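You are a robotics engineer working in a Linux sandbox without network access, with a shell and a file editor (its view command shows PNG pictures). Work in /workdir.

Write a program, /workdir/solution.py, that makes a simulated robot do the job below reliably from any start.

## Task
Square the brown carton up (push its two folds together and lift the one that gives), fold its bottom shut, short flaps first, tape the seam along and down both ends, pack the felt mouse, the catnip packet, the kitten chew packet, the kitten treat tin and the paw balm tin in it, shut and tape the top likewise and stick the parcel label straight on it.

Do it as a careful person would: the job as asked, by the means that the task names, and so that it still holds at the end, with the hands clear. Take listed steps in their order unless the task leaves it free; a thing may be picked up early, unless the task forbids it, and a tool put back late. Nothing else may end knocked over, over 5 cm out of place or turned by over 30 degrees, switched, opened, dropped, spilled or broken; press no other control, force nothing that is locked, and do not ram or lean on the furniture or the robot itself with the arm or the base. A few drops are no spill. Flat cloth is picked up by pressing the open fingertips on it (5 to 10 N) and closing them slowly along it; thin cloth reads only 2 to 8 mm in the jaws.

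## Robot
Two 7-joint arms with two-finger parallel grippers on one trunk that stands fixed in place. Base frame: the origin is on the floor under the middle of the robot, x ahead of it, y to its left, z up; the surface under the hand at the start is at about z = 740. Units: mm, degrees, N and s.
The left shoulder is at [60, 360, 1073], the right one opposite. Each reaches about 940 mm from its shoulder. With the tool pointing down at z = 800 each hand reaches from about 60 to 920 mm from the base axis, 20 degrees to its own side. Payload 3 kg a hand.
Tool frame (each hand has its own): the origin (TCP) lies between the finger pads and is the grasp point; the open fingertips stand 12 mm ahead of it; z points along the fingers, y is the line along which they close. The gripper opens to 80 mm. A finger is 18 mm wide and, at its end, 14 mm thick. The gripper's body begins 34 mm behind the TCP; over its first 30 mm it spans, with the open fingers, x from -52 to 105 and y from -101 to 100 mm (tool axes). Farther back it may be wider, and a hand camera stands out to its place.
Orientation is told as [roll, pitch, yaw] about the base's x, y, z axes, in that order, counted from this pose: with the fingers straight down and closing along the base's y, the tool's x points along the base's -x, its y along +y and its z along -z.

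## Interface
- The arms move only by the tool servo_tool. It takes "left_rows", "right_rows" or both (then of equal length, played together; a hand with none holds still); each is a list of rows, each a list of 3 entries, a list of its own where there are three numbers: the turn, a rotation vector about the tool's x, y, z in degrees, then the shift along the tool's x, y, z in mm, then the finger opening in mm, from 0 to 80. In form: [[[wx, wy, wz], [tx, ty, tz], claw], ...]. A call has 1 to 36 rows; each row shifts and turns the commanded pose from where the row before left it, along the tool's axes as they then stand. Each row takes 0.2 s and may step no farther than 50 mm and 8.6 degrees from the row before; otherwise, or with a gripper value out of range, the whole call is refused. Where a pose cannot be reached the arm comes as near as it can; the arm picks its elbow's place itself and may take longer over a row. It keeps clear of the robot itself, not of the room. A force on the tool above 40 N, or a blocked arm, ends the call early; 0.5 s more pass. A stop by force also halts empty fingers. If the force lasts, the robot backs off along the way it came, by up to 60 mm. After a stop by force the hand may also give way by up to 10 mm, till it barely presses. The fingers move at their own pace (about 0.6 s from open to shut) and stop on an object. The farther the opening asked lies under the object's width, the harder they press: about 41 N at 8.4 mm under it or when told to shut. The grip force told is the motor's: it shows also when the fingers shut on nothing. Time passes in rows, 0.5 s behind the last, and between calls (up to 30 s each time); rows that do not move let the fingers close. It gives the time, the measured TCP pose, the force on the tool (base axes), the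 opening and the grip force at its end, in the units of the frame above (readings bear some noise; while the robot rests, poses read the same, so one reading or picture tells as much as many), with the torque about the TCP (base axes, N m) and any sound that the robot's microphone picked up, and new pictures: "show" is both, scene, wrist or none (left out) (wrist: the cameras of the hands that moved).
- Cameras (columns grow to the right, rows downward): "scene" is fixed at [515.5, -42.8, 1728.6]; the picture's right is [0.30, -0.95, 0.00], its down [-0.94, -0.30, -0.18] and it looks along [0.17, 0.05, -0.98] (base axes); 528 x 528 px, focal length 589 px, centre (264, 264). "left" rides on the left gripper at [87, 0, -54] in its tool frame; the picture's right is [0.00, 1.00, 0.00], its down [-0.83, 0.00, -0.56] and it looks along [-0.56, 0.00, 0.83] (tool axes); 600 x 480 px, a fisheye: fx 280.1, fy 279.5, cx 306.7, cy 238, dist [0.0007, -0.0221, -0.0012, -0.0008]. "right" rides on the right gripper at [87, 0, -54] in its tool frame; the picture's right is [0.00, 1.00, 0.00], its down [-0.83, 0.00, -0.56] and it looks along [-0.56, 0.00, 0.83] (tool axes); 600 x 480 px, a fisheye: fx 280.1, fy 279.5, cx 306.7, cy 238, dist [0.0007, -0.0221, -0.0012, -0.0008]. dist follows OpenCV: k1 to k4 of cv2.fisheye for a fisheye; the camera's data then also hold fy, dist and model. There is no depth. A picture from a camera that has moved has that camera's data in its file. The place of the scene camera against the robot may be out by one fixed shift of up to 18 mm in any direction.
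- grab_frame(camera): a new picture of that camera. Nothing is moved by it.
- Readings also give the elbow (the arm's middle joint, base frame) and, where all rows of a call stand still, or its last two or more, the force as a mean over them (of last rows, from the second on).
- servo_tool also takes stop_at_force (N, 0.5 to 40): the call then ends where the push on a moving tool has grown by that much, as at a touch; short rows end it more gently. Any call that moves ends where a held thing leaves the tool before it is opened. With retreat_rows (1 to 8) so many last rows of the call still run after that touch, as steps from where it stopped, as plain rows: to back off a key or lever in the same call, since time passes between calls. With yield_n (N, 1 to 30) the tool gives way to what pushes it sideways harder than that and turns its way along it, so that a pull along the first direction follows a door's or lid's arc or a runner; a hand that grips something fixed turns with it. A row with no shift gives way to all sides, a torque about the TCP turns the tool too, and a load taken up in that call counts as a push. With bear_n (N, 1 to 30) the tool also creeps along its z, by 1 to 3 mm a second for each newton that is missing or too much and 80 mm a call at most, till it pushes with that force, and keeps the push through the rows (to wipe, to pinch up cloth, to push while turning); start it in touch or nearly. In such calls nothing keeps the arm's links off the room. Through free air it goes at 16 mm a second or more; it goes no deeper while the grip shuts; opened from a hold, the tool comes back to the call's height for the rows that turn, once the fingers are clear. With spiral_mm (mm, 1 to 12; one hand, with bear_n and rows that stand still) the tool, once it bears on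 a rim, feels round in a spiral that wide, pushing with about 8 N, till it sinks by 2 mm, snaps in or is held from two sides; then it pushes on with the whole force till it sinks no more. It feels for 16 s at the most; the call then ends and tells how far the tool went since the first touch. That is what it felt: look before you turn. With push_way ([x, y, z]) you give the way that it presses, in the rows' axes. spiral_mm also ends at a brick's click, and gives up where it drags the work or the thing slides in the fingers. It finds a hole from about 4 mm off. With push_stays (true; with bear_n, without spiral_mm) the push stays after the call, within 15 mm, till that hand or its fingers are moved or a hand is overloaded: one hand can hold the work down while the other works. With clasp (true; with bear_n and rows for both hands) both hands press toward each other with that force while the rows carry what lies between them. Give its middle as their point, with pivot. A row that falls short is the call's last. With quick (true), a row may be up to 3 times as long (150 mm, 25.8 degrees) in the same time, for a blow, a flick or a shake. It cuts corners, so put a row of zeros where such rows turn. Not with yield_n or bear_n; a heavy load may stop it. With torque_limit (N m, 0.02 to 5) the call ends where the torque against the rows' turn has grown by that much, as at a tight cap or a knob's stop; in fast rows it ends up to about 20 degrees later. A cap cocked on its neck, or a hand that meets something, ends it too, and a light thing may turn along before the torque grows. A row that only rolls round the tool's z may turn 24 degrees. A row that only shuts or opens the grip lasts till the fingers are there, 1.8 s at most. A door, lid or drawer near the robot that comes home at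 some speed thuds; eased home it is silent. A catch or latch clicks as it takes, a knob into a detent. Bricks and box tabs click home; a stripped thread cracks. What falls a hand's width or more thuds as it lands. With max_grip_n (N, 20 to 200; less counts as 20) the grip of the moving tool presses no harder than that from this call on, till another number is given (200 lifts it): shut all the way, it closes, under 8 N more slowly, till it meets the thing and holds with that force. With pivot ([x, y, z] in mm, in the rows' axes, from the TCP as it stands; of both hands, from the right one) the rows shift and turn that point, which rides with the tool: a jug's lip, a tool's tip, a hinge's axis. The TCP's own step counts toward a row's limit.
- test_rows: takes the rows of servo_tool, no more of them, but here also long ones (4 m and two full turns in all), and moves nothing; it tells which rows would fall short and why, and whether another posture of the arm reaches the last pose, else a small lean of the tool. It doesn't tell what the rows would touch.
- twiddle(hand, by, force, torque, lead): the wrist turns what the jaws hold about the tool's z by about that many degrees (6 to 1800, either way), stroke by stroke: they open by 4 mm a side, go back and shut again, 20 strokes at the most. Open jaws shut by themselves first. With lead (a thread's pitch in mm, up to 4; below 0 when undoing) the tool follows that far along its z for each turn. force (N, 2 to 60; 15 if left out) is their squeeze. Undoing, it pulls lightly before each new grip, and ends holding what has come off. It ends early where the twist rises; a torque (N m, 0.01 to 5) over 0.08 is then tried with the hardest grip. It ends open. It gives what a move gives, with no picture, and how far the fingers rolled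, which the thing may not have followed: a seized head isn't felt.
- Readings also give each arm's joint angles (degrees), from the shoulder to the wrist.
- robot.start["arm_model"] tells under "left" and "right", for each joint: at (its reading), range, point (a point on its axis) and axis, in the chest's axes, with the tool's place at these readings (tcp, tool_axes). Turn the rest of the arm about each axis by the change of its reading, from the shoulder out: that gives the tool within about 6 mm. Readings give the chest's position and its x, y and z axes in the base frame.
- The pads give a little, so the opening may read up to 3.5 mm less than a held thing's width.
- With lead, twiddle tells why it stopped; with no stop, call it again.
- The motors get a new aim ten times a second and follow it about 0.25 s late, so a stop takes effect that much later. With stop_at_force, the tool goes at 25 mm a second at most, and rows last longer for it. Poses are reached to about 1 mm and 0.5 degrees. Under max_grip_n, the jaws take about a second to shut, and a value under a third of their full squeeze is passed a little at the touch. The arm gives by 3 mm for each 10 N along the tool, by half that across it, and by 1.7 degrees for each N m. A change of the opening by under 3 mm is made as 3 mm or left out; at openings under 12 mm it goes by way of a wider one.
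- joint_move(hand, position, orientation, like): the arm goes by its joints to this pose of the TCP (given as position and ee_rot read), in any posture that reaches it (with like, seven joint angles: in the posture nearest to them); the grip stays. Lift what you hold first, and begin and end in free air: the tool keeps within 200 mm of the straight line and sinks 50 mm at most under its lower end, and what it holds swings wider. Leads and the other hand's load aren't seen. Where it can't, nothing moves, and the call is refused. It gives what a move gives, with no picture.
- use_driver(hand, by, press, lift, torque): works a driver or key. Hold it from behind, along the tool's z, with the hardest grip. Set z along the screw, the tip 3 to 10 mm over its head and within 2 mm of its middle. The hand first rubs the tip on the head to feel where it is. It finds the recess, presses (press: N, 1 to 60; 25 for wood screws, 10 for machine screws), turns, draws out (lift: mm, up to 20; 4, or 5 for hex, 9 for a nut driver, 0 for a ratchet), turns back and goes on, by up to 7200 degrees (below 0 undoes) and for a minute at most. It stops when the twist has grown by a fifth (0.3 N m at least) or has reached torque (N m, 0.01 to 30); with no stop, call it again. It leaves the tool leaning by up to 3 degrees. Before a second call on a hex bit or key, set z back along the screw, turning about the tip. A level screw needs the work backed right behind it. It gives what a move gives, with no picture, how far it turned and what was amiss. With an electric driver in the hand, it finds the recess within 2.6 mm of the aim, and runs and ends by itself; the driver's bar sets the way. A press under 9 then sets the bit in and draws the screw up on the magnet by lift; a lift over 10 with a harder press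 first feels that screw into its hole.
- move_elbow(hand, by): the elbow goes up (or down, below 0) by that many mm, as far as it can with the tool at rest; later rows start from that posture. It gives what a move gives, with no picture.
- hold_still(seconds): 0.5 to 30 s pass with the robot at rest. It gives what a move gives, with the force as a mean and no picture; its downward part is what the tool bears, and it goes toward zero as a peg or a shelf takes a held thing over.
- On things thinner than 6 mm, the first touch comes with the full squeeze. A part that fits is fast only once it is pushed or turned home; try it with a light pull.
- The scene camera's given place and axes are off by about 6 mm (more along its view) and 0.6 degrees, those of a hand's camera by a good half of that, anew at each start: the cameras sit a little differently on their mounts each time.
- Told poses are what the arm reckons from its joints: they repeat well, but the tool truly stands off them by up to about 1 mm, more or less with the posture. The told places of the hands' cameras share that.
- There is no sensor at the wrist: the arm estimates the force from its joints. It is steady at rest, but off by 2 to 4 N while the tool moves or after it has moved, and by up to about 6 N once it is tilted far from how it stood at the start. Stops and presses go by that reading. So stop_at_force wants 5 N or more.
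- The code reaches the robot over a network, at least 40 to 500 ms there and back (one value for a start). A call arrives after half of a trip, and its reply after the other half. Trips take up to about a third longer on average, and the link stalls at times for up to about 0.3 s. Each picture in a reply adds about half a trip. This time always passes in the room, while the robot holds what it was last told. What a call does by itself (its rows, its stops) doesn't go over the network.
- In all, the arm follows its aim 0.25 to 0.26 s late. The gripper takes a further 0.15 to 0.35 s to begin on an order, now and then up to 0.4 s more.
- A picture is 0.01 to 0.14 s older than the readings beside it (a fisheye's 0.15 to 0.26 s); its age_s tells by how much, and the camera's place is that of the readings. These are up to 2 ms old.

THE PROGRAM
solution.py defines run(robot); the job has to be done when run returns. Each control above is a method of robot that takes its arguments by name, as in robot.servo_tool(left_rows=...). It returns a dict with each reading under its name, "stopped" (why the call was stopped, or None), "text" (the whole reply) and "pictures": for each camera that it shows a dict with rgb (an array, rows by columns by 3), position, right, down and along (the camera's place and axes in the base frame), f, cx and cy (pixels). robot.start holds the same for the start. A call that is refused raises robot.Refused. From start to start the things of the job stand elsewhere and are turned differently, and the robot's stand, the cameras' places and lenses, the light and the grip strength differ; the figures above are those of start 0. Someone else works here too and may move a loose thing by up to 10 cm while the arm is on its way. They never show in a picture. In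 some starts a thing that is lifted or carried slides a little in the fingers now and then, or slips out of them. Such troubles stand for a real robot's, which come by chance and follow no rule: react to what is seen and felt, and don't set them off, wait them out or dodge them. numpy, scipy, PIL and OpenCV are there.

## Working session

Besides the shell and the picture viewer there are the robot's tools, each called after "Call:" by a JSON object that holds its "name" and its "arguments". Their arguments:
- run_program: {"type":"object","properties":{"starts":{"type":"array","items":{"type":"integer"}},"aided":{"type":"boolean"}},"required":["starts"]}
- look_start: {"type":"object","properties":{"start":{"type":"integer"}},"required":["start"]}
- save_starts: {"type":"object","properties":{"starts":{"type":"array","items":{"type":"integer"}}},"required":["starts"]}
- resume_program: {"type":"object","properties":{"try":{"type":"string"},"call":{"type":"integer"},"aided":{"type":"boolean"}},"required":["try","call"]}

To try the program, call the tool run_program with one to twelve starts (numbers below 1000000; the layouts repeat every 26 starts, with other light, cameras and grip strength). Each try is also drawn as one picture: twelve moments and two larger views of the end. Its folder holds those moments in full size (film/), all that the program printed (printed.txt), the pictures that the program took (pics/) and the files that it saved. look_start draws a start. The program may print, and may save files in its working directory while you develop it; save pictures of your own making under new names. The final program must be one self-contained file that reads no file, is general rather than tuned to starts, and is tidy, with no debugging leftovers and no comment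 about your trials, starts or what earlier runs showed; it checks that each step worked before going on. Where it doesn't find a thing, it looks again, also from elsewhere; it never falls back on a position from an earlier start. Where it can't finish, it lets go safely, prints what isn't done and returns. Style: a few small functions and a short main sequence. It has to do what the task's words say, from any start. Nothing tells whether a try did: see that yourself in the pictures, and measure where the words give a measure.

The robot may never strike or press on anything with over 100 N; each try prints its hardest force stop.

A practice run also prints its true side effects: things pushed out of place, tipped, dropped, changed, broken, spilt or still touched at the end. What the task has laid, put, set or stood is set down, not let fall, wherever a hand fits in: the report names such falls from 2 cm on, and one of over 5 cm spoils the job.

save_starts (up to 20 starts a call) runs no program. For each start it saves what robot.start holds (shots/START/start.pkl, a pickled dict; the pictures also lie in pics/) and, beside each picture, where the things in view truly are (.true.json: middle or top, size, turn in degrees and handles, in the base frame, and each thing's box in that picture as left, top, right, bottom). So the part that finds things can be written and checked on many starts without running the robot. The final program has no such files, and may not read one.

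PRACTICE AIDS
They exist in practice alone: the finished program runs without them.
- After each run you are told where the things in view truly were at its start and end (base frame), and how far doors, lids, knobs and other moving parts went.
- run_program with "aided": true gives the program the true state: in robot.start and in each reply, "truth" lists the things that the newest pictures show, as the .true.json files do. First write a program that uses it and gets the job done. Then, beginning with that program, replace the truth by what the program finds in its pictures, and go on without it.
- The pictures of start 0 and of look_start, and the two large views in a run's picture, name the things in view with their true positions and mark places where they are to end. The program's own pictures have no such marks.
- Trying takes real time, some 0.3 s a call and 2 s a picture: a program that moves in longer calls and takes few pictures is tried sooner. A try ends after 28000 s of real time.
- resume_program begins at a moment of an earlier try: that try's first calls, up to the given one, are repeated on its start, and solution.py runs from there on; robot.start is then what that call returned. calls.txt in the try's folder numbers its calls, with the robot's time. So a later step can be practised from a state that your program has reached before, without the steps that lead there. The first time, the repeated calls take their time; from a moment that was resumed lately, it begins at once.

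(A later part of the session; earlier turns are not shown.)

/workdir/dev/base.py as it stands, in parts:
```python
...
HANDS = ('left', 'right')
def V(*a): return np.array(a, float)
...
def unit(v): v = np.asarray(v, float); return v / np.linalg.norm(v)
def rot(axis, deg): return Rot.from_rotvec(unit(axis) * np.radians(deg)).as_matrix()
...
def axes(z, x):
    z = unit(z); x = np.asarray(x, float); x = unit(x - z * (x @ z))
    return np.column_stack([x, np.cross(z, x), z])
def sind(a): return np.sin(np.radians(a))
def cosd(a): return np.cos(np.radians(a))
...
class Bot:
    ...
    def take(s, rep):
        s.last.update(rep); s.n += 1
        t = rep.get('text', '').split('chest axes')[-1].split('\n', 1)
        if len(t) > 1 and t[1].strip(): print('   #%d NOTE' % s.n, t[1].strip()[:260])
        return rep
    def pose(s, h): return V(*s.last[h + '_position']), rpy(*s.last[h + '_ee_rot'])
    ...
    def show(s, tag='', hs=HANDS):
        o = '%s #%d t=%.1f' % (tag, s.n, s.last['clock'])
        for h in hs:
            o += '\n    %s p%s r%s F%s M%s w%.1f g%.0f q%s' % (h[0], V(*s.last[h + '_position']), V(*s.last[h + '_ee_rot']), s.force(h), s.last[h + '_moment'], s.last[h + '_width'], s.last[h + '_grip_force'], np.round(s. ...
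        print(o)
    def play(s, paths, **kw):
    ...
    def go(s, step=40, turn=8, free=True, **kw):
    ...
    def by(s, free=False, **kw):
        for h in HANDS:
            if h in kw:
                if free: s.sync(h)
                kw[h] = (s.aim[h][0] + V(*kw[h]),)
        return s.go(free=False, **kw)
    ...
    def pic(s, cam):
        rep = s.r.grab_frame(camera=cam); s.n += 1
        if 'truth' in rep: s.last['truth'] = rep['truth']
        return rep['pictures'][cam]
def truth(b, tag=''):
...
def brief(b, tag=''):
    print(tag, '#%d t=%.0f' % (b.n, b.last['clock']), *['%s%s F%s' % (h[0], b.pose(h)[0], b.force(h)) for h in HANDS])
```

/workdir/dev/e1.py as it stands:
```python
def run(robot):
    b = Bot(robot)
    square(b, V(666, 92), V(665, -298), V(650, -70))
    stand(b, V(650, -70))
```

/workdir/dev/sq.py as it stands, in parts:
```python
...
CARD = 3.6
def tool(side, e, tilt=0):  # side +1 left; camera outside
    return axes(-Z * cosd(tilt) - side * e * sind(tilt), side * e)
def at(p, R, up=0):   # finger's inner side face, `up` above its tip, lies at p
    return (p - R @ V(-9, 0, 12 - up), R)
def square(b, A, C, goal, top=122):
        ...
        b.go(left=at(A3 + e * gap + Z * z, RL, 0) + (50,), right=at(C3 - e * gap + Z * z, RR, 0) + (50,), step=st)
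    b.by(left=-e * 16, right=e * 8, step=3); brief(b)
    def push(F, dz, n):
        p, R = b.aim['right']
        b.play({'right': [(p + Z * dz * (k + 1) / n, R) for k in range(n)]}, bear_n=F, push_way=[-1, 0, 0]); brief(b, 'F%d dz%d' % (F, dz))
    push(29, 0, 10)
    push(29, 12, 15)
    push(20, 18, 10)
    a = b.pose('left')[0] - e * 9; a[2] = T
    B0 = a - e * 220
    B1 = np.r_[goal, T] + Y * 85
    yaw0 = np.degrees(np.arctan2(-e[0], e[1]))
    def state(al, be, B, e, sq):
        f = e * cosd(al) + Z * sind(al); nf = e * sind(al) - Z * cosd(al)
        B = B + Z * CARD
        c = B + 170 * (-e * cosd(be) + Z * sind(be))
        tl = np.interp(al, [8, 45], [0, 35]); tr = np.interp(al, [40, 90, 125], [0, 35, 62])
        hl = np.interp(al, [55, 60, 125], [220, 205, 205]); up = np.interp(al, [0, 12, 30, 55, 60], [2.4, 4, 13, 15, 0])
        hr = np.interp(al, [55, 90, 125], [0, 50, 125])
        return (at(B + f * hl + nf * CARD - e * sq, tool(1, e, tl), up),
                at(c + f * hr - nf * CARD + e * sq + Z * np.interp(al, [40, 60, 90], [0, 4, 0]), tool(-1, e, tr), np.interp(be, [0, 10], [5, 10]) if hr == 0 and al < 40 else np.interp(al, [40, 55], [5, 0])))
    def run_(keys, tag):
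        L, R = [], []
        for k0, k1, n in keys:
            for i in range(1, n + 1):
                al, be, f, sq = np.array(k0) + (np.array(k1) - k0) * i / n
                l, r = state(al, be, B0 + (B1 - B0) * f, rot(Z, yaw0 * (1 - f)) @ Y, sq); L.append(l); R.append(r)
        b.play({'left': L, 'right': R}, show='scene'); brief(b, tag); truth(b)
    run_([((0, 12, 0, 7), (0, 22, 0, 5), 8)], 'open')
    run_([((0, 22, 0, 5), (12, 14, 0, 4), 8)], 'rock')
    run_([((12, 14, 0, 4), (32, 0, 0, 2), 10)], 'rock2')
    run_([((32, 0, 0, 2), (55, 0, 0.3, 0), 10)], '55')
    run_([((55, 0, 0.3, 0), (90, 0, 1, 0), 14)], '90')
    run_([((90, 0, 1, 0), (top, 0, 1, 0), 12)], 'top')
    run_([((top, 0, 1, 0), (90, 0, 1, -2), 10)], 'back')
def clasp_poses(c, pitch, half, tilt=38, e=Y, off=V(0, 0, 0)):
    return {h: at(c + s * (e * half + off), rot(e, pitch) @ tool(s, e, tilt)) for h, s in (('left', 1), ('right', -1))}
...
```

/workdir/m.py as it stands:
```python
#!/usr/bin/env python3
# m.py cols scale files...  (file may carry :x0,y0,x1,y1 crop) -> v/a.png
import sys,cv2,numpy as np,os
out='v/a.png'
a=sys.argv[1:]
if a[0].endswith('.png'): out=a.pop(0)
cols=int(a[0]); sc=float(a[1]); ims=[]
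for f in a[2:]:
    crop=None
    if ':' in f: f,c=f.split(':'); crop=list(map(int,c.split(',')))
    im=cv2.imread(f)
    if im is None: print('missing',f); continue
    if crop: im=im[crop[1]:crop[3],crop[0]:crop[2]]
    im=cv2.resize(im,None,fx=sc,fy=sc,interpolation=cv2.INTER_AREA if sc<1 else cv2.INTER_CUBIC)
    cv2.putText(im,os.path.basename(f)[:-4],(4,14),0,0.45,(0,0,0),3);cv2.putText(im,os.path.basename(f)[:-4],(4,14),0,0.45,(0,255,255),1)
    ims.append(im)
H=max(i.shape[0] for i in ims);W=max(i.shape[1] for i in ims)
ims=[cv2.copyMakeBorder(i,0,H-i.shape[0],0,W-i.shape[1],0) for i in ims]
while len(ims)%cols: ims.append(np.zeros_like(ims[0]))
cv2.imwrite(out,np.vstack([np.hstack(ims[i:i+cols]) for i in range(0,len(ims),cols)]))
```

View /workdir/runs/010_start104/film.png

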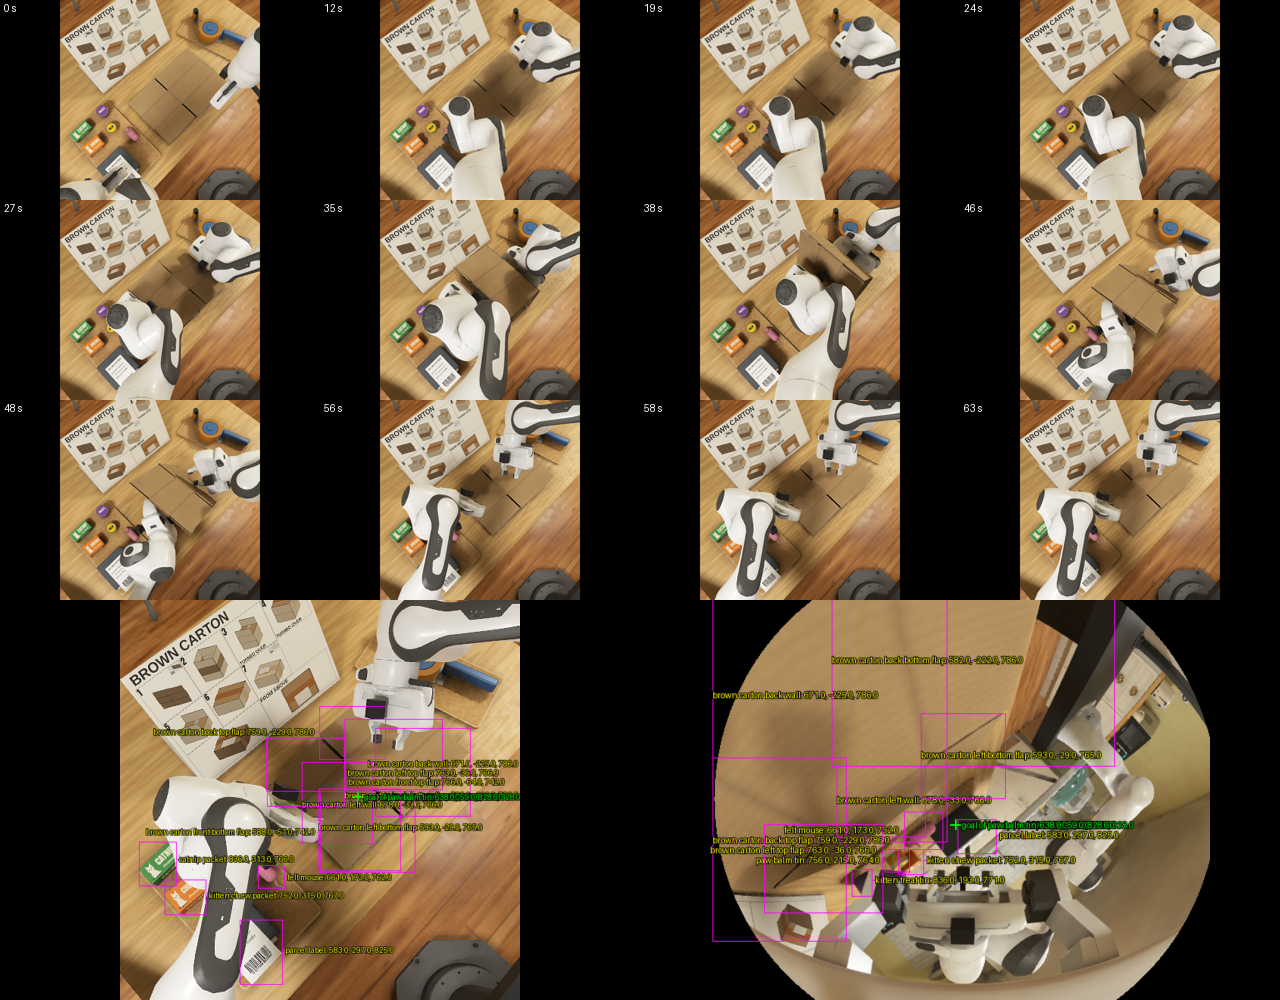

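```bash
cd /workdir; head -12 runs/010_start104/printed.txt; cat runs/010_start104/calls.txt | cut -c1-150; ls runs/010_start104/pics/*.png
```

```text
 #4 t=9 l[666.5  96.2 752.7] F[-0.6  3.4  0.9] r[ 664.6 -310.9  752.7] F[-0.6 -2.5  2.4]
F29 dz0 #5 t=12 l[669.2 107.6 752.7] F[-1.  21.   2.6] r[ 665.1 -299.1  752.7] F[ -2.  -27.9   3.4]
F29 dz12 #6 t=16 l[669.4 109.8 752.8] F[-1.1 24.7  3.1] r[ 664.6 -296.5  763.9] F[ -1.6 -27.7   2.3]
F20 dz18 #7 t=19 l[668.5 105.7 752.9] F[-1.3 18.4  2. ] r[ 664.3 -297.7  782.7] F[ -1.1 -18.9   2.4]
open #8 t=21 l[672.  109.5 752.5] F[-2.  15.5  8.6] r[ 667.9 -284.3  814.8] F[ -2.5 -18.6   6.1]
 TRUE BBF:0 BW:156 C[670, -10, 742] y-90 t0 FBF:0 FTF:0 LBF:0 LTF:0 LW:24
rock #9 t=24 l[670.  106.4 792.3] F[-1.2 14.4 -2.2] r[ 667.8 -292.2  790.5] F[ -0.2 -15.4   4.6]
 TRUE BBF:0 BTF:0 BW:154 C[670, -11, 762] y-90 t11 FBF:0 FTF:0 LBF:0 LTF:0 LW:26
rock2 #10 t=27 l[668.7  71.7 852.3] F[-0.8  3.4 -1.8] r[ 667.3 -292.9  752.5] F[ 0.4 -2.8  1.1]
 TRUE BW:142 C[670, -22, 808] y-90 t36 FBF:0 FTF:-0 LBF:0 LTF:0 LW:38 RBF:0 RTF:-0
55 #11 t=30 l[662.3  53.8 913.8] F[-0.1  1.4 -0.7] r[ 662.3 -256.1  758.6] F[-0.8 -2.2  0.2]
 TRUE BBF:0 BW:138 C[662, -5, 862] y-89 t52 FBF:0 FTF:-0 LBF:0 LTF:0 LW:42 RBF:0
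1 3.2 s servo_tool
2 4.9 s servo_tool
3 6.8 s servo_tool
4 9.0 s servo_tool
5 11.9 s servo_tool
6 15.8 s servo_tool
7 18.8 s servo_tool
8 21.3 s servo_tool
9 24.2 s servo_tool
10 27.3 s servo_tool
11 30.5 s servo_tool
12 34.5 s servo_tool
13 38.1 s servo_tool
14 41.2 s servo_tool
15 46.1 s servo_tool
16 48.1 s servo_tool
17 54.0 s servo_tool
18 55.9 s servo_tool
19 58.1 s servo_tool
20 62.2 s hold_still
21 62.7 s grab_frame
runs/010_start104/pics/000_left.png
runs/010_start104/pics/000_right.png
runs/010_start104/pics/000_scene.png
runs/010_start104/pics/011_scene.png
runs/010_start104/pics/012_scene.png
runs/010_start104/pics/013_scene.png
runs/010_start104/pics/014_scene.png
runs/010_start104/pics/015_scene.png
runs/010_start104/pics/016_scene.png
runs/010_start104/pics/017_scene.png
runs/010_start104/pics/018_scene.png
runs/010_start104/pics/019_scene.png
runs/010_start104/pics/020_scene.png
runs/010_start104/pics/021_scene.png
runs/010_start104/pics/022_scene.png
runs/010_start104/pics/024_scene.png
```

```bash
cd /workdir
python3 - <<'EOF'
s=open('dev/sq.py').read()
i=s.index("    a = b.pose('left')[0]"); j=s.index("def clasp_poses")
new='''    a = b.pose('left')[0] - e * 9; a[2] = T
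    B0 = a - e * 220
    B1 = np.r_[goal, T] + Y * 85
    yaw0 = np.degrees(np.arctan2(-e[0], e[1]))
    def state(ph, be, f, sq, tl, tr, hang):
        e = rot(Z, yaw0 * (1 - f)) @ Y; al = ph - be
        B = B0 + (B1 - B0) * f + Z * (CARD + hang)
        a = B + 220 * (e * cosd(al) + Z * sind(al)); c = B + 170 * (-e * cosd(be) + Z * sind(be))
        RL, RR = tool(1, e, tl), tool(-1, e, tr); out = 0.8 * CARD * sind(min(ph, 90))
        return at(a + RL[:, 0] * out - e * sq, RL, 2.4 + 5 * min(1, al / 10)), at(c + RR[:, 0] * out + e * sq, RR, 7.4)
    cur = [V(10, 10, 0, 7, 0, 0, 0)]
    def to(k1, n, tag):
        S = [state(*(cur[0] + (V(*k1) - cur[0]) * i / n)) for i in range(1, n + 1)]; cur[0] = V(*k1)
        b.play({'left': [s[0] for s in S], 'right': [s[1] for s in S]}, show='scene'); brief(b, tag); truth(b)
    to((22, 20, 0, 5, 0, 0, 0), 8, 'open')
    to((40, 23, 0, 3, 5, 5, 4), 10, '40')
    to((70, 41, 0.5, 1, 10, 10, 4), 10, '70')
    to((95, 56, 1, 1, 10, 10, 4), 10, '95')
    to((top, 60, 1, 1, 10, 15, 4), 10, 'top')
    to((top, 60, 1, 1, 10, 15, 4), 10, 'top')
    to((112, 24, 1, 1, 20, 32, 3), 10, '112')
    to((101, 11, 1, 1, 30, 32, 2), 8, '101')
    b.by(right=-Y * 16, step=2, show='scene'); brief(b, 'off'); truth(b)
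'''
open('dev/sq.py','w').write(s[:i]+new+s[j:])
EOF
cat dev/base.py dev/sq.py dev/e1.py > solution.py
```

```text
(no output)
```

Call:
{"name": "run_program", "arguments": {"starts": [104], "aided": true}}

```text
start 104: the program crashed; ended at 52 s after 19 calls; force stops 2, the hardest at 62 N; side effects: gift left is still touched; picture: runs/011_start104/film.png
truly, at the start (base frame, mm): brown carton middle [666.0, -18.0, 742.0], turned -90.0 degrees; felt mouse middle [661.0, 173.0, 762.0], turned 0.0 degrees; brown carton inside top [627.0, -18.0, 828.0], turned -90.0 degrees; catnip packet middle [836.0, 313.0, 766.0], turned -88.0 degrees; kitten chew packet middle [752.0, 315.0, 767.0], turned -93.0 degrees; kitten treat tin middle [836.0, 193.0, 771.0], turned -90.0 degrees; paw balm tin middle [756.0, 215.0, 764.0], turned -90.0 degrees; parcel label middle [583.0, 297.0, 825.0], turned -90.0 degrees; label feeder middle [609.0, 297.0, 787.0], turned -90.0 degrees; goods board middle [700.0, 255.0, 745.0], turned -90.0 degrees; brown carton back bottom flap middle [576.0, -188.0, 752.0], turned to 0.0 degrees (shut 90.0, open 0.0); brown carton front bottom flap middle [577.0, -18.0, 742.0], turned to 0.0 degrees (shut 90.0, open 0.0); brown carton left bottom flap middle [581.0, 7.0, 749.0], turned to 0.0 degrees (shut 90.0, open 0.0); brown carton back wall middle [665.0, -188.0, 752.0], turned to 178.0 degrees (shut 90.0, open 0.0); brown carton left wall middle [666.0, 7.0, 749.0], turned to 2.0 degrees (shut 90.0, open 0.0); tea towel middle [450.0, 702.0, 882.0], its own corners [[283.0, 815.0, 880.0], [285.0, 811.0, 882.0], [292.0, 812.0, 883.0], [296.0, 812.0, 886.0]], 27% lying open
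truly, at the end (base frame, mm): brown carton middle [651.0, 26.0, 853.0], turned -92.0 degrees; felt mouse middle [661.0, 173.0, 762.0], turned 0.0 degrees; brown carton inside top [610.0, -60.0, 856.0], turned -92.0 degrees; catnip packet middle [836.0, 313.0, 766.0], turned -88.0 degrees; kitten chew packet middle [752.0, 315.0, 767.0], turned -93.0 degrees; kitten treat tin middle [836.0, 193.0, 771.0], turned -90.0 degrees; paw balm tin middle [756.0, 215.0, 764.0], turned -90.0 degrees; parcel label middle [583.0, 297.0, 825.0], turned -90.0 degrees; brown carton back wall middle [648.0, -147.0, 854.0], turned to 91.7 degrees (shut 90.0, open 0.0); brown carton left wall middle [649.0, -58.0, 965.0], turned to 88.3 degrees (shut 90.0, open 0.0); brown carton back top flap middle [736.0, -149.0, 854.0], turned to 0.0 degrees (shut 90.0, open 0.0); brown carton back bottom flap middle [559.0, -146.0, 854.0], turned to -0.0 degrees (shut 90.0, open 0.0); brown carton right wall middle [649.0, -64.0, 742.0], turned to 88.3 degrees (shut 90.0, open 0.0); brown carton left top flap middle [734.0, -59.0, 965.0], turned to 0.2 degrees (shut 90.0, open 0.0); brown carton left bottom flap middle [564.0, -56.0, 965.0], turned to 0.1 degrees (shut 90.0, open 0.0); brown carton right top flap middle [734.0, -65.0, 742.0], turned to 0.4 degrees (shut 90.0, open 0.0)
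truly, parts that move: brown carton back bottom flap turns from 90 (shut) to 0 (open) degrees: 0 at the start, 0 to 0 on the way, -0 at the end; brown carton front bottom flap turns from 90 (shut) to 0 (open) degrees: 0 at the start, 0 to 0.1 on the way, 0.1 at the end; brown carton left bottom flap turns from 90 (shut) to 0 (open) degrees: 0 at the start, 0 to 0.1 on the way, 0.1 at the end; brown carton back wall turns from 90 (shut) to 0 (open) degrees: 178 at the start, 64.4 to 178 on the way, 91.7 at the end; brown carton left wall turns from 90 (shut) to 0 (open) degrees: 2 at the start, 2 to 115.6 on the way, 88.3 at the end; brown carton left top flap turns from 90 (shut) to 0 (open) degrees: 0 at the start, 0 to 0.2 on the way, 0.2 at the end; brown carton back top flap turns from 90 (shut) to 0 (open) degrees: 0 at the start, 0 to 0 on the way, 0 at the end; brown carton front top flap turns from 90 (shut) to 0 (open) degrees: 0 at the start, 0 to 0.1 on the way, 0.1 at the end
 140.  956. ] F[-3.8 26.5 23. ] r[650.  -81.6 893.5] F[  2.4 -19.6  -6.3]
 TRUE BBF:0 BTF:0 BW:65 C[652, 67, 821] y-91 t47 FTF:0 LBF:0 LTF:0 LW:115 RBF:-0
112 #14 t=40 l[652.7  37.7 977.1] F[-1.9  8.2 21.1] r[ 653.2 -150.7  821.7] F[  0.1 -19.7  13.7]
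 TRUE BBF:0 BTF:0 BW:64 C[653, 19, 851] y-90 t82 FBF:0 LBF:0 LTF:0 LW:116 RBF:-0
101 #15 t=43 l[652.8  31.6 976.8] F[-5.  13.5 26.3] r[ 652.4 -162.3  779.9] F[ -3.1 -15.3   8.3]
 TRUE BBF:0 BW:75 C[653, 23, 853] y-93 t87 FBF:0 FTF:0 LBF:0 LTF:0 LW:105 RBF:-0
off #16 t=46 l[652.8  30.5 977. ] F[-4.6 11.3 26.1] r[ 649.6 -170.2  777.1] F[1.3 0.9 2.7]
 TRUE BBF:0 BW:76 C[653, 22, 853] y-91 t88 FBF:0 FTF:0 LBF:0 LTF:0 LW:104 RBF:-0
   #17 NOTE stops so far: 1, the hardest at 62 N
stopped in row 2 (left hand): the force on the tool passed its limit at 62 N (the readings are from after the stop); the commanded pose is now the measured one
cage #17 t=48.6
    l p[651.2  28.7 981. ] r[  2.6 -31.3 -92. ] F[ 0.1 -1.5  2.5] M[0.17, 0.26, 0.06] w49.9 g0 q[-40.  70.  83. 105. -55.  51. -38.]
    r p[ 649.2 -170.7  781.6] r[ -3.5 -32.8  92.2] F[-2.6  0.4  2.8] M[-0.43, -0.22, -0.25] w49.9 g0 q[ -16.   43.   30.  114.   32.   24. -113.]
 TRUE BBF:-0 BTF:0 BW:92 C[649, 26, 854] y-46 t88 FTF:0 LBF:0 LTF:0 LW:88 RBF:2
   #18 NOTE stops so far: 2, the hardest at 62 N
stopped in row 10 (left hand): the force on the tool passed its limit at 48 N (the readings are from after the stop); the commanded pose is now the measured one
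clasp #18 t=52 l[653.2  27.3 985.3] F[-1.2 -0.2  6.1] r[ 649.3 -170.1  794.7] F[1.1 1.5 3.1]
 TRUE BBF:-0 BTF:0 BW:92 C[651, 26, 853] y-91 t88 FTF:0 LBF:0 LTF:0 LW:88 RBF:1
Traceback (most recent call last):
  File "solution.py", line 158, in run
    stand(b, V(650, -70))
    ~~~~~^^^^^^^^^^^^^^^^
  File "solution.py", line 151, in stand
    b.play(path, show='scene'); b.show('turned'); truth(b)
    ~~~~~~^^^^^^^^^^^^^^^^^^^^
  File "solution.py", line 56, in play
    rep = s.take(s.r.servo_tool(**a, **k))
                 ~~~~~~~~~~~~~~^^^^^^^^^^
Refused: row 1 steps farther than a row can; nothing moved
```

```bash
cd /workdir; cat runs/011*/printed.txt
```

```text
 #4 t=9 l[666.2  96.7 752.4] F[-1.   4.3  3.3] r[ 664.9 -310.6  753. ] F[-1.6 -2.5  1.7]
F29 dz0 #5 t=12 l[668.3 107.7 752.6] F[-0.8 23.2  5.9] r[ 665.8 -299.   752.8] F[ -1.2 -27.3   1.2]
F29 dz12 #6 t=16 l[668.6 109.1 752.7] F[-0.9 25.5  6.2] r[ 665.7 -297.1  764.9] F[ -0.8 -27.1   2.2]
F20 dz18 #7 t=19 l[667.7 105.3 752.6] F[-0.6 21.4  5. ] r[ 665.6 -298.6  783.2] F[ -0.9 -20.    2.5]
open #8 t=21 l[668.1 109.4 755.7] F[-0.9 14.4 -3. ] r[ 666.7 -287.1  807.9] F[ -1.1 -16.8   5. ]
 TRUE BBF:0 BTF:0 BW:158 C[668, -10, 743] y-90 t1 FBF:0 LBF:0 LTF:0 LW:22
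40 #9 t=24 l[668.3 100.  814.3] F[ 0.  11.8 -0.8] r[ 666.8 -284.2  818.8] F[  1.3 -11.2   5.4]
 TRUE BBF:0 BTF:0 BW:137 C[668, -15, 773] y-90 t16 FBF:0 LBF:0 LTF:0 LW:43 RBF:-0
70 #10 t=28 l[658.5 148.8 855.3] F[-1.8  0.4 -2.5] r[ 657.1 -183.7  861.3] F[-0.6 -1.9  2.6]
 TRUE BBF:0 BTF:0 BW:105 C[659, 41, 794] y-90 t28 FBF:0 LBF:0 LTF:0 LW:75 RBF:-0
95 #11 t=31 l[649.8 197.8 887.5] F[-1.3 -0.8 -1.2] r[648.9 -82.7 891.8] F[ 0.  -2.4  0.4]
 TRUE BBF:0 BTF:0 BW:90 C[649, 98, 786] y-90 t24 LBF:0 LTF:0 LW:90 RBF:-0
top #12 t=34 l[654.2 140.3 956.1] F[-4.5 27.3 24. ] r[649.9 -81.8 893.1] F[  2.3 -19.1  -7.4]
 TRUE BBF:0 BTF:0 BW:65 C[652, 67, 821] y-91 t47 FTF:0 LBF:0 LTF:0 LW:115 RBF:-0
top #13 t=37 l[654.4 140.  956. ] F[-3.8 26.5 23. ] r[650.  -81.6 893.5] F[  2.4 -19.6  -6.3]
 TRUE BBF:0 BTF:0 BW:65 C[652, 67, 821] y-91 t47 FTF:0 LBF:0 LTF:0 LW:115 RBF:-0
112 #14 t=40 l[652.7  37.7 977.1] F[-1.9  8.2 21.1] r[ 653.2 -150.7  821.7] F[  0.1 -19.7  13.7]
 TRUE BBF:0 BTF:0 BW:64 C[653, 19, 851] y-90 t82 FBF:0 LBF:0 LTF:0 LW:116 RBF:-0
101 #15 t=43 l[652.8  31.6 976.8] F[-5.  13.5 26.3] r[ 652.4 -162.3  779.9] F[ -3.1 -15.3   8.3]
 TRUE BBF:0 BW:75 C[653, 23, 853] y-93 t87 FBF:0 FTF:0 LBF:0 LTF:0 LW:105 RBF:-0
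off #16 t=46 l[652.8  30.5 977. ] F[-4.6 11.3 26.1] r[ 649.6 -170.2  777.1] F[1.3 0.9 2.7]
 TRUE BBF:0 BW:76 C[653, 22, 853] y-91 t88 FBF:0 FTF:0 LBF:0 LTF:0 LW:104 RBF:-0
   #17 NOTE stops so far: 1, the hardest at 62 N
stopped in row 2 (left hand): the force on the tool passed its limit at 62 N (the readings are from after the stop); the commanded pose is now the measured one
cage #17 t=48.6
    l p[651.2  28.7 981. ] r[  2.6 -31.3 -92. ] F[ 0.1 -1.5  2.5] M[0.17, 0.26, 0.06] w49.9 g0 q[-40.  70.  83. 105. -55.  51. -38.]
    r p[ 649.2 -170.7  781.6] r[ -3.5 -32.8  92.2] F[-2.6  0.4  2.8] M[-0.43, -0.22, -0.25] w49.9 g0 q[ -16.   43.   30.  114.   32.   24. -113.]
 TRUE BBF:-0 BTF:0 BW:92 C[649, 26, 854] y-46 t88 FTF:0 LBF:0 LTF:0 LW:88 RBF:2
   #18 NOTE stops so far: 2, the hardest at 62 N
stopped in row 10 (left hand): the force on the tool passed its limit at 48 N (the readings are from after the stop); the commanded pose is now the measured one
clasp #18 t=52 l[653.2  27.3 985.3] F[-1.2 -0.2  6.1] r[ 649.3 -170.1  794.7] F[1.1 1.5 3.1]
 TRUE BBF:-0 BTF:0 BW:92 C[651, 26, 853] y-91 t88 FTF:0 LBF:0 LTF:0 LW:88 RBF:1
Traceback (most recent call last):
  File "solution.py", line 158, in run
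    stand(b, V(650, -70))
    ~~~~~^^^^^^^^^^^^^^^^
  File "solution.py", line 151, in stand
    b.play(path, show='scene'); b.show('turned'); truth(b)
    ~~~~~~^^^^^^^^^^^^^^^^^^^^
  File "solution.py", line 56, in play
    rep = s.take(s.r.servo_tool(**a, **k))
                 ~~~~~~~~~~~~~~^^^^^^^^^^
Refused: row 1 steps farther than a row can; nothing moved
```

```bash
cd /workdir
cat > dev/sq.py <<'EOF'
T = 740.0
CARD = 3.6
def tool(side, e, tilt=0):  # side +1 left; camera outside
    return axes(-Z * cosd(tilt) - side * e * sind(tilt), side * e)
def at(p, R, up=0):   # finger's inner side face, `up` above its tip, lies at p
    return (p - R @ V(-9, 0, 12 - up), R)
def square(b, A, C, goal, top=122):
    """A, C: xy of folds. goal: xy of the squared tube's centre"""
    e = unit(np.r_[A - C, 0]); mid = np.r_[(A + C) / 2, T]
    RL, RR = tool(1, e), tool(-1, e)
    for z, gap, st in ((150, 10, 40), (14, 10, 40), (1.2, 10, 3)):
        b.go(left=at(mid + e * (195 + gap) + Z * z, RL) + (50,), right=at(mid - e * (195 + gap) + Z * z, RR) + (50,), step=st)
    B0 = mid - e * 25
    B1 = np.r_[goal, T] + Y * 85
    yaw0 = np.degrees(np.arctan2(-e[0], e[1]))
    def state(al, be, f, sq):
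        e = rot(Z, yaw0 * (1 - f)) @ Y
        B = B0 + (B1 - B0) * f + Z * CARD
        u = e * cosd(al) + Z * sind(al); n = e * sind(al) - Z * cosd(al)
        a = B + 220 * u + e * CARD * sind(max(be, min(al, 90))); c = B + 170 * (-e * cosd(be) + Z * sind(be)) - e * CARD * sind(max(be, min(al, 90)))
        tl = np.interp(al, [50, 110], [0, -15]); tr = np.interp(al, [55, 84, 122], [0, 22, 52]); h = np.interp(al, [60, 84, 122], [0, 14, 75])
        return at(a - e * sq, tool(1, e, tl), np.interp(al, [30, 90], [2.4, 8])), at(c + u * h + e * sq, tool(-1, e, tr), np.interp(al, [55, 60], [2.4, 0]))
    cur = [V(0, 0, 0, -10)]
    def to(k1, n, tag):
        S = [state(*(cur[0] + (V(*k1) - cur[0]) * i / n)) for i in range(1, n + 1)]; cur[0] = V(*k1)
        b.play({'left': [s[0] for s in S], 'right': [s[1] for s in S]}, show='scene'); brief(b, tag); truth(b)
    to((0, 0, 0, 12), 10, 'press')
    to((0, 4, 0, 13), 12, 'lift')
    to((0, 10, 0, 11), 8, 'lift')
    to((0, 22, 0, 8), 8, 'open')
    to((14, 14, 0, 6), 8, 'rock')
    to((35, 2, 0, 4), 10, 'rock2')
    to((55, 1, 0.3, 2), 10, '55')
    to((85, 1, 1, 1), 12, '85')
    to((top, 1, 1, 1), 14, 'top')
    to((100, 1, 1, -1), 8, 'back')
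    to((90, 0, 1, -2), 5, 'back')
def clasp_poses(c, pitch, half, tilt=38, e=Y, off=V(0, 0, 0)):
    return {h: at(c + s * (e * half + off), rot(e, pitch) @ tool(s, e, tilt)) for h, s in (('left', 1), ('right', -1))}
def stand(b, goal):
    c = np.r_[goal, T + 113.6]; half = 88.6
    b.go(left=at(c + Y * (half + 3) + Z * 100, tool(1, Y, 38)), right=at(c - Y * (half + 6) - Z * 60, tool(-1, Y, 38)), free=False, step=10, turn=5, show='scene'); brief(b, 'tilt'); truth(b)
    P = clasp_poses(c + Z * 15, -50, half + 4)
    b.go(**P, free=False, step=15, turn=5, show='scene'); b.show('cage'); truth(b)
    P = clasp_poses(c + Z * 15, -50, half - 5)
    b.go(**P, free=False, step=2, show='scene'); brief(b, 'clasp'); truth(b)
    path = {h: [] for h in HANDS}
    for k in range(1, 25):
        a = 90 * k / 24
        z = 133.5 * sind(a) + 113.6 * cosd(a) + 8 * min(1, k / 2)
        P = clasp_poses(np.r_[goal, T + z] + rot(Y, a) @ (Z * 15), -50 + a, half - 5)
        for h in HANDS: path[h].append(P[h])
    b.play(path, show='scene'); b.show('turned'); truth(b)
    b.by(left=-Z * 8, right=-Z * 8, step=2, show='scene'); brief(b, 'down'); truth(b)
    b.by(left=Y * 20, right=-Y * 20, step=4, show='scene'); brief(b, 'free'); truth(b)
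    b.take(b.r.hold_still(seconds=3)); b.pic('scene'); truth(b)
EOF
cat dev/base.py dev/sq.py dev/e1.py > solution.py
```

```text
(no output)
```

Call:
{"name": "run_program", "arguments": {"starts": [104], "aided": true}}

```text
start 104: the program crashed; ended at 35 s after 13 calls; force stops 1, the hardest at 40 N; side effects: gift is still touched; gift back is still touched; gift left is still touched; gift back bottom is still touched; picture: runs/012_start104/film.png
truly, at the start (base frame, mm): brown carton middle [666.0, -18.0, 742.0], turned -90.0 degrees; felt mouse middle [661.0, 173.0, 762.0], turned 0.0 degrees; brown carton inside top [627.0, -18.0, 828.0], turned -90.0 degrees; catnip packet middle [836.0, 313.0, 766.0], turned -88.0 degrees; kitten chew packet middle [752.0, 315.0, 767.0], turned -93.0 degrees; kitten treat tin middle [836.0, 193.0, 771.0], turned -90.0 degrees; paw balm tin middle [756.0, 215.0, 764.0], turned -90.0 degrees; parcel label middle [583.0, 297.0, 825.0], turned -90.0 degrees; label feeder middle [609.0, 297.0, 787.0], turned -90.0 degrees; goods board middle [700.0, 255.0, 745.0], turned -90.0 degrees; brown carton back bottom flap middle [576.0, -188.0, 752.0], turned to 0.0 degrees (shut 90.0, open 0.0); brown carton front bottom flap middle [577.0, -18.0, 742.0], turned to 0.0 degrees (shut 90.0, open 0.0); brown carton left bottom flap middle [581.0, 7.0, 749.0], turned to 0.0 degrees (shut 90.0, open 0.0); brown carton back wall middle [665.0, -188.0, 752.0], turned to 178.0 degrees (shut 90.0, open 0.0); brown carton left wall middle [666.0, 7.0, 749.0], turned to 2.0 degrees (shut 90.0, open 0.0); tea towel middle [450.0, 702.0, 882.0], its own corners [[283.0, 815.0, 880.0], [285.0, 811.0,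 882.0], [292.0, 812.0, 883.0], [296.0, 812.0, 886.0]], 27% lying open
truly, at the end (base frame, mm): brown carton middle [661.0, 7.0, 854.0], turned 139.0 degrees; felt mouse middle [661.0, 173.0, 762.0], turned 0.0 degrees; brown carton inside top [623.0, -80.0, 853.0], turned 139.0 degrees; catnip packet middle [836.0, 313.0, 766.0], turned -88.0 degrees; kitten chew packet middle [752.0, 315.0, 767.0], turned -93.0 degrees; kitten treat tin middle [836.0, 193.0, 771.0], turned -90.0 degrees; paw balm tin middle [756.0, 215.0, 764.0], turned -90.0 degrees; parcel label middle [583.0, 297.0, 825.0], turned -90.0 degrees; brown carton left wall middle [665.0, -79.0, 981.0], turned to 100.9 degrees (shut 90.0, open 0.0); brown carton back wall middle [666.0, -164.0, 884.0], turned to 79.1 degrees (shut 90.0, open 0.0); brown carton right wall middle [662.0, -77.0, 757.0], turned to 100.9 degrees (shut 90.0, open 0.0); brown carton left bottom flap middle [580.0, -81.0, 982.0], turned to -0.8 degrees (shut 90.0, open 0.0); brown carton back bottom flap middle [577.0, -161.0, 885.0], turned to 6.8 degrees (shut 90.0, open 0.0); brown carton left top flap middle [750.0, -77.0, 979.0], turned to 0.0 degrees (shut 90.0, open 0.0); brown carton right bottom flap middle [577.0, -79.0, 758.0], turned to 0.0 degrees (shut 90.0, open 0.0); brown carton back top flap middle [754.0, -161.0, 883.0], turned to 0.0 degrees (shut 90.0, open 0.0)
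truly, parts that move: brown carton back bottom flap turns from 90 (shut) to 0 (open) degrees: 0 at the start, 0 to 7.4 on the way, 6.8 at the end; brown carton front bottom flap turns from 90 (shut) to 0 (open) degrees: 0 at the start, 0 to 0.1 on the way, 0.1 at the end; brown carton left bottom flap turns from 90 (shut) to 0 (open) degrees: 0 at the start, -0.8 to 0 on the way, -0.8 at the end; brown carton back wall turns from 90 (shut) to 0 (open) degrees: 178 at the start, 79.1 to 178 on the way, 79.1 at the end; brown carton left wall turns from 90 (shut) to 0 (open) degrees: 2 at the start, 2 to 100.9 on the way, 100.9 at the end; brown carton left top flap turns from 90 (shut) to 0 (open) degrees: 0 at the start, 0 to 0 on the way, 0 at the end; brown carton back top flap turns from 90 (shut) to 0 (open) degrees: 0 at the start, 0 to 0 on the way, 0 at the end; brown carton front top flap turns from 90 (shut) to 0 (open) degrees: 0 at the start, 0 to 0 on the way, 0 at the end
1.6] r[ 665.6 -303.1  783.4] F[ -3.1 -19.    2.9]
 TRUE BBF:0 BTF:0 BW:168 C[669, -18, 742] y-90 t0 FBF:0 FTF:0 LBF:0 LTF:0 LW:12
open #7 t=19 l[667.7  99.9 754. ] F[0.5 9.9 0.8] r[ 665.3 -292.   818.2] F[-2.1 -8.7  2.9]
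 TRUE BBF:-0 BTF:-0 BW:154 C[668, -19, 742] y-90 t0 FBF:0 FTF:0 LBF:-0 LTF:-0 LW:26
rock #8 t=22 l[666.9  94.1 807.2] F[-2.2  7.7 -1.6] r[ 665.5 -299.9  795.5] F[ 0.  -8.3  3.2]
 TRUE BBF:0 BTF:-0 BW:148 C[668, -21, 768] y-90 t14 FBF:0 LBF:0 LTF:-0 LW:32 RBF:-0
rock2 #9 t=25 l[667.2  62.4 880.5] F[-0.9  7.7  0.2] r[ 664.6 -307.1  758.2] F[-1.3 -4.7  1. ]
 TRUE BBF:0 BW:140 C[668, -36, 804] y-90 t35 LBF:0 LTF:0 LW:40 RBF:-0 RTF:-0 RW:40
55 #10 t=28 l[661.9  53.5 933.3] F[-3.6  2.9  0.7] r[ 660.6 -267.2  756.9] F[ 0.9 -5.8  1.6]
 TRUE BBF:0 BW:126 C[663, -18, 831] y-90 t54 LBF:0 LTF:0 LW:54 RBF:0 RTF:0 RW:54
85 #11 t=32 l[652.7  49.7 975.7] F[ 1.7  9.3 10.7] r[ 651.3 -173.8  769.4] F[ 1.3 -7.1 -0.4]
 TRUE BBF:4 BTF:0 BW:93 C[654, 33, 853] y-90 t84 FBF:0 LBF:0 LTF:0 LW:87 RBF:0
   #12 NOTE stops so far: 1, the hardest at 40 N
stopped in row 7 (left hand): the force on the tool passed its limit at 40 N (the readings are from after the stop); the commanded pose is now the measured one
top #12 t=34 l[660.4   9.1 977.9] F[0.1 2.5 3.5] r[ 650.2 -186.   787. ] F[-0.3 -1.   2.3]
 TRUE BBF:7 BTF:0 BW:79 C[661, 6, 854] y134 t91 LBF:-1 LTF:0 LW:101 RBF:0 RW:101
Traceback (most recent call last):
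  File "solution.py", line 152, in run
    square(b, V(666, 92), V(665, -298), V(650, -70))
    ~~~~~~^^^^^^^^^^^^^^^^^^^^^^^^^^^^^^^^^^^^^^^^^^
  File "solution.py", line 129, in square
    to((100, 1, 1, -1), 8, 'back')
    ~~^^^^^^^^^^^^^^^^^^^^^^^^^^^^
  File "solution.py", line 119, in to
    b.play({'left': [s[0] for s in S], 'right': [s[1] for s in S]}, show='scene'); brief(b, tag); truth(b)
    ~~~~~~^^^^^^^^^^^^^^^^^^^^^^^^^^^^^^^^^^^^^^^^^^^^^^^^^^^^^^^^^^^^^^^^^^^^^^^
  File "solution.py", line 56, in play
    rep = s.take(s.r.servo_tool(**a, **k))
                 ~~~~~~~~~~~~~~^^^^^^^^^^
Refused: row 1 steps farther than a row can; nothing moved
```

```bash
cd /workdir; head -c 2600 runs/012*/printed.txt
```

```text
press #4 t=10 l[668.1 100.8 754. ] F[-1.6 21.7  3.5] r[ 665.8 -306.1  754.1] F[ -1.  -23.5   3.1]
 TRUE BBF:0 BTF:0 BW:178 C[668, -18, 742] y-91 t0 FBF:0 FTF:0 LBF:0 LTF:0 LW:2
lift #5 t=14 l[668.6 100.7 754. ] F[-2.5 23.2  3.1] r[ 665.6 -305.4  765.5] F[ -0.5 -21.4   1.7]
 TRUE BBF:0 BTF:0 BW:174 C[668, -18, 742] y-91 t0 FBF:0 FTF:0 LBF:0 LTF:0 LW:6
lift #6 t=16 l[668.3 100.9 754. ] F[ 0.8 19.2  1.6] r[ 665.6 -303.1  783.4] F[ -3.1 -19.    2.9]
 TRUE BBF:0 BTF:0 BW:168 C[669, -18, 742] y-90 t0 FBF:0 FTF:0 LBF:0 LTF:0 LW:12
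open #7 t=19 l[667.7  99.9 754. ] F[0.5 9.9 0.8] r[ 665.3 -292.   818.2] F[-2.1 -8.7  2.9]
 TRUE BBF:-0 BTF:-0 BW:154 C[668, -19, 742] y-90 t0 FBF:0 FTF:0 LBF:-0 LTF:-0 LW:26
rock #8 t=22 l[666.9  94.1 807.2] F[-2.2  7.7 -1.6] r[ 665.5 -299.9  795.5] F[ 0.  -8.3  3.2]
 TRUE BBF:0 BTF:-0 BW:148 C[668, -21, 768] y-90 t14 FBF:0 LBF:0 LTF:-0 LW:32 RBF:-0
rock2 #9 t=25 l[667.2  62.4 880.5] F[-0.9  7.7  0.2] r[ 664.6 -307.1  758.2] F[-1.3 -4.7  1. ]
 TRUE BBF:0 BW:140 C[668, -36, 804] y-90 t35 LBF:0 LTF:0 LW:40 RBF:-0 RTF:-0 RW:40
55 #10 t=28 l[661.9  53.5 933.3] F[-3.6  2.9  0.7] r[ 660.6 -267.2  756.9] F[ 0.9 -5.8  1.6]
 TRUE BBF:0 BW:126 C[663, -18, 831] y-90 t54 LBF:0 LTF:0 LW:54 RBF:0 RTF:0 RW:54
85 #11 t=32 l[652.7  49.7 975.7] F[ 1.7  9.3 10.7] r[ 651.3 -173.8  769.4] F[ 1.3 -7.1 -0.4]
 TRUE BBF:4 BTF:0 BW:93 C[654, 33, 853] y-90 t84 FBF:0 LBF:0 LTF:0 LW:87 RBF:0
   #12 NOTE stops so far: 1, the hardest at 40 N
stopped in row 7 (left hand): the force on the tool passed its limit at 40 N (the readings are from after the stop); the commanded pose is now the measured one
top #12 t=34 l[660.4   9.1 977.9] F[0.1 2.5 3.5] r[ 650.2 -186.   787. ] F[-0.3 -1.   2.3]
 TRUE BBF:7 BTF:0 BW:79 C[661, 6, 854] y134 t91 LBF:-1 LTF:0 LW:101 RBF:0 RW:101
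Traceback (most recent call last):
  File "solution.py", line 152, in run
    square(b, V(666, 92), V(665, -298), V(650, -70))
    ~~~~~~^^^^^^^^^^^^^^^^^^^^^^^^^^^^^^^^^^^^^^^^^^
  File "solution.py", line 129, in square
    to((100, 1, 1, -1), 8, 'back')
    ~~^^^^^^^^^^^^^^^^^^^^^^^^^^^^
  File "solution.py", line 119, in to
    b.play({'left': [s[0] for s in S], 'right': [s[1] for s in S]}, show='scene'); brief(b, tag); truth(b)
    ~~~~~~^^^^^^^^^^^^^^^^^^^^^^^^^^^^^^^^^^^^^^^^^^^^^^^^^^^^^^^^^^^^^^^^^^^^^^^
  File "solution.py", line 56, in play
    rep = s.take(s.r.servo_tool(**a, 
```

```bash
cd /workdir; ls runs/012*/film runs/012*/pics/*.png | tr '\n' ' '; f=$(ls runs/012*/pics/*scene.png | tail -3); ./m.py 3 1.3 $(for x in $f; do echo $x:180,40,528,380; done); python3 - <<'EOF'
import cv2
im=cv2.imread('/workdir/runs/012_start104/film.png'); cv2.imwrite('/workdir/v/b.png',im[600:])
EOF
```

```text
runs/012_start104/pics/000_left.png runs/012_start104/pics/000_right.png runs/012_start104/pics/000_scene.png runs/012_start104/pics/005_scene.png runs/012_start104/pics/006_scene.png runs/012_start104/pics/007_scene.png runs/012_start104/pics/008_scene.png runs/012_start104/pics/009_scene.png runs/012_start104/pics/010_scene.png runs/012_start104/pics/011_scene.png runs/012_start104/pics/012_scene.png runs/012_start104/pics/013_scene.png  runs/012_start104/film: 00_0s.png 01_5s.png 02_10s.png 03_13s.png 04_16s.png 05_19s.png 06_25s.png 07_28s.png 08_32s.png 09_34s.png 10_35s.png 11_35s.png 
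```

View /workdir/v/a.png

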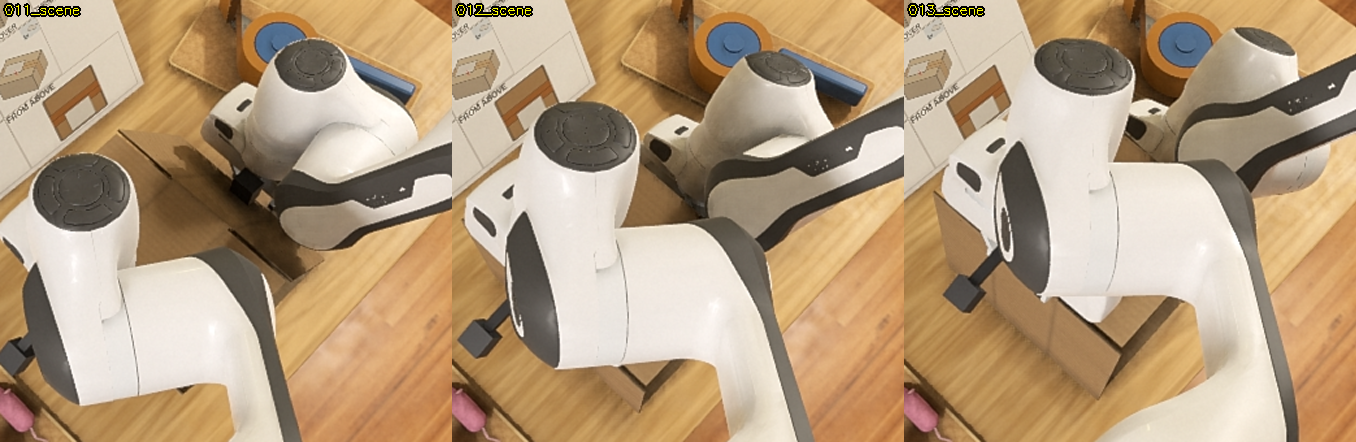

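View /workdir/v/b.png

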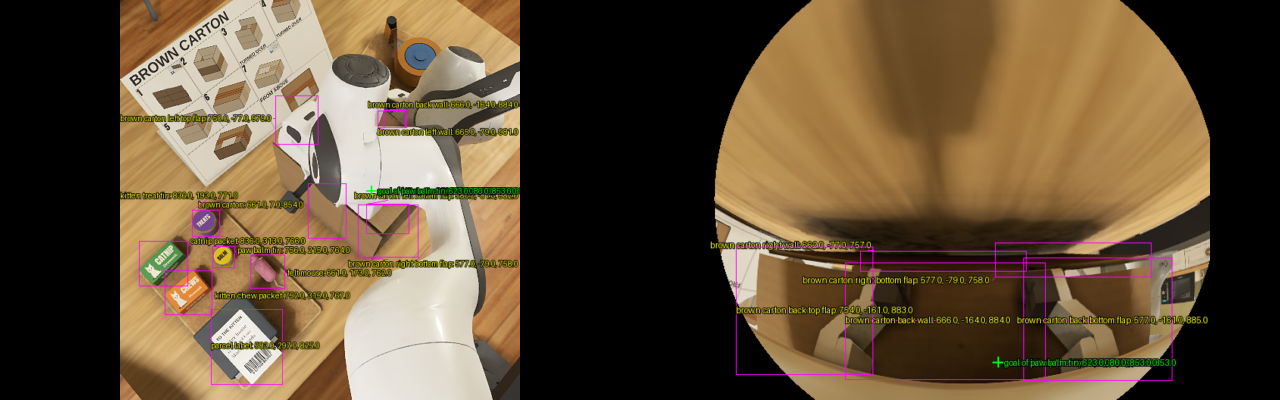

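```bash
cd /workdir; ./m.py 3 3 runs/012_start104/pics/011_scene.png:310,70,470,240 runs/012_start104/pics/005_scene.png:330,40,490,210 runs/010_start104/pics/022_scene.png:290,60,450,230
```

```text
(no output)
```

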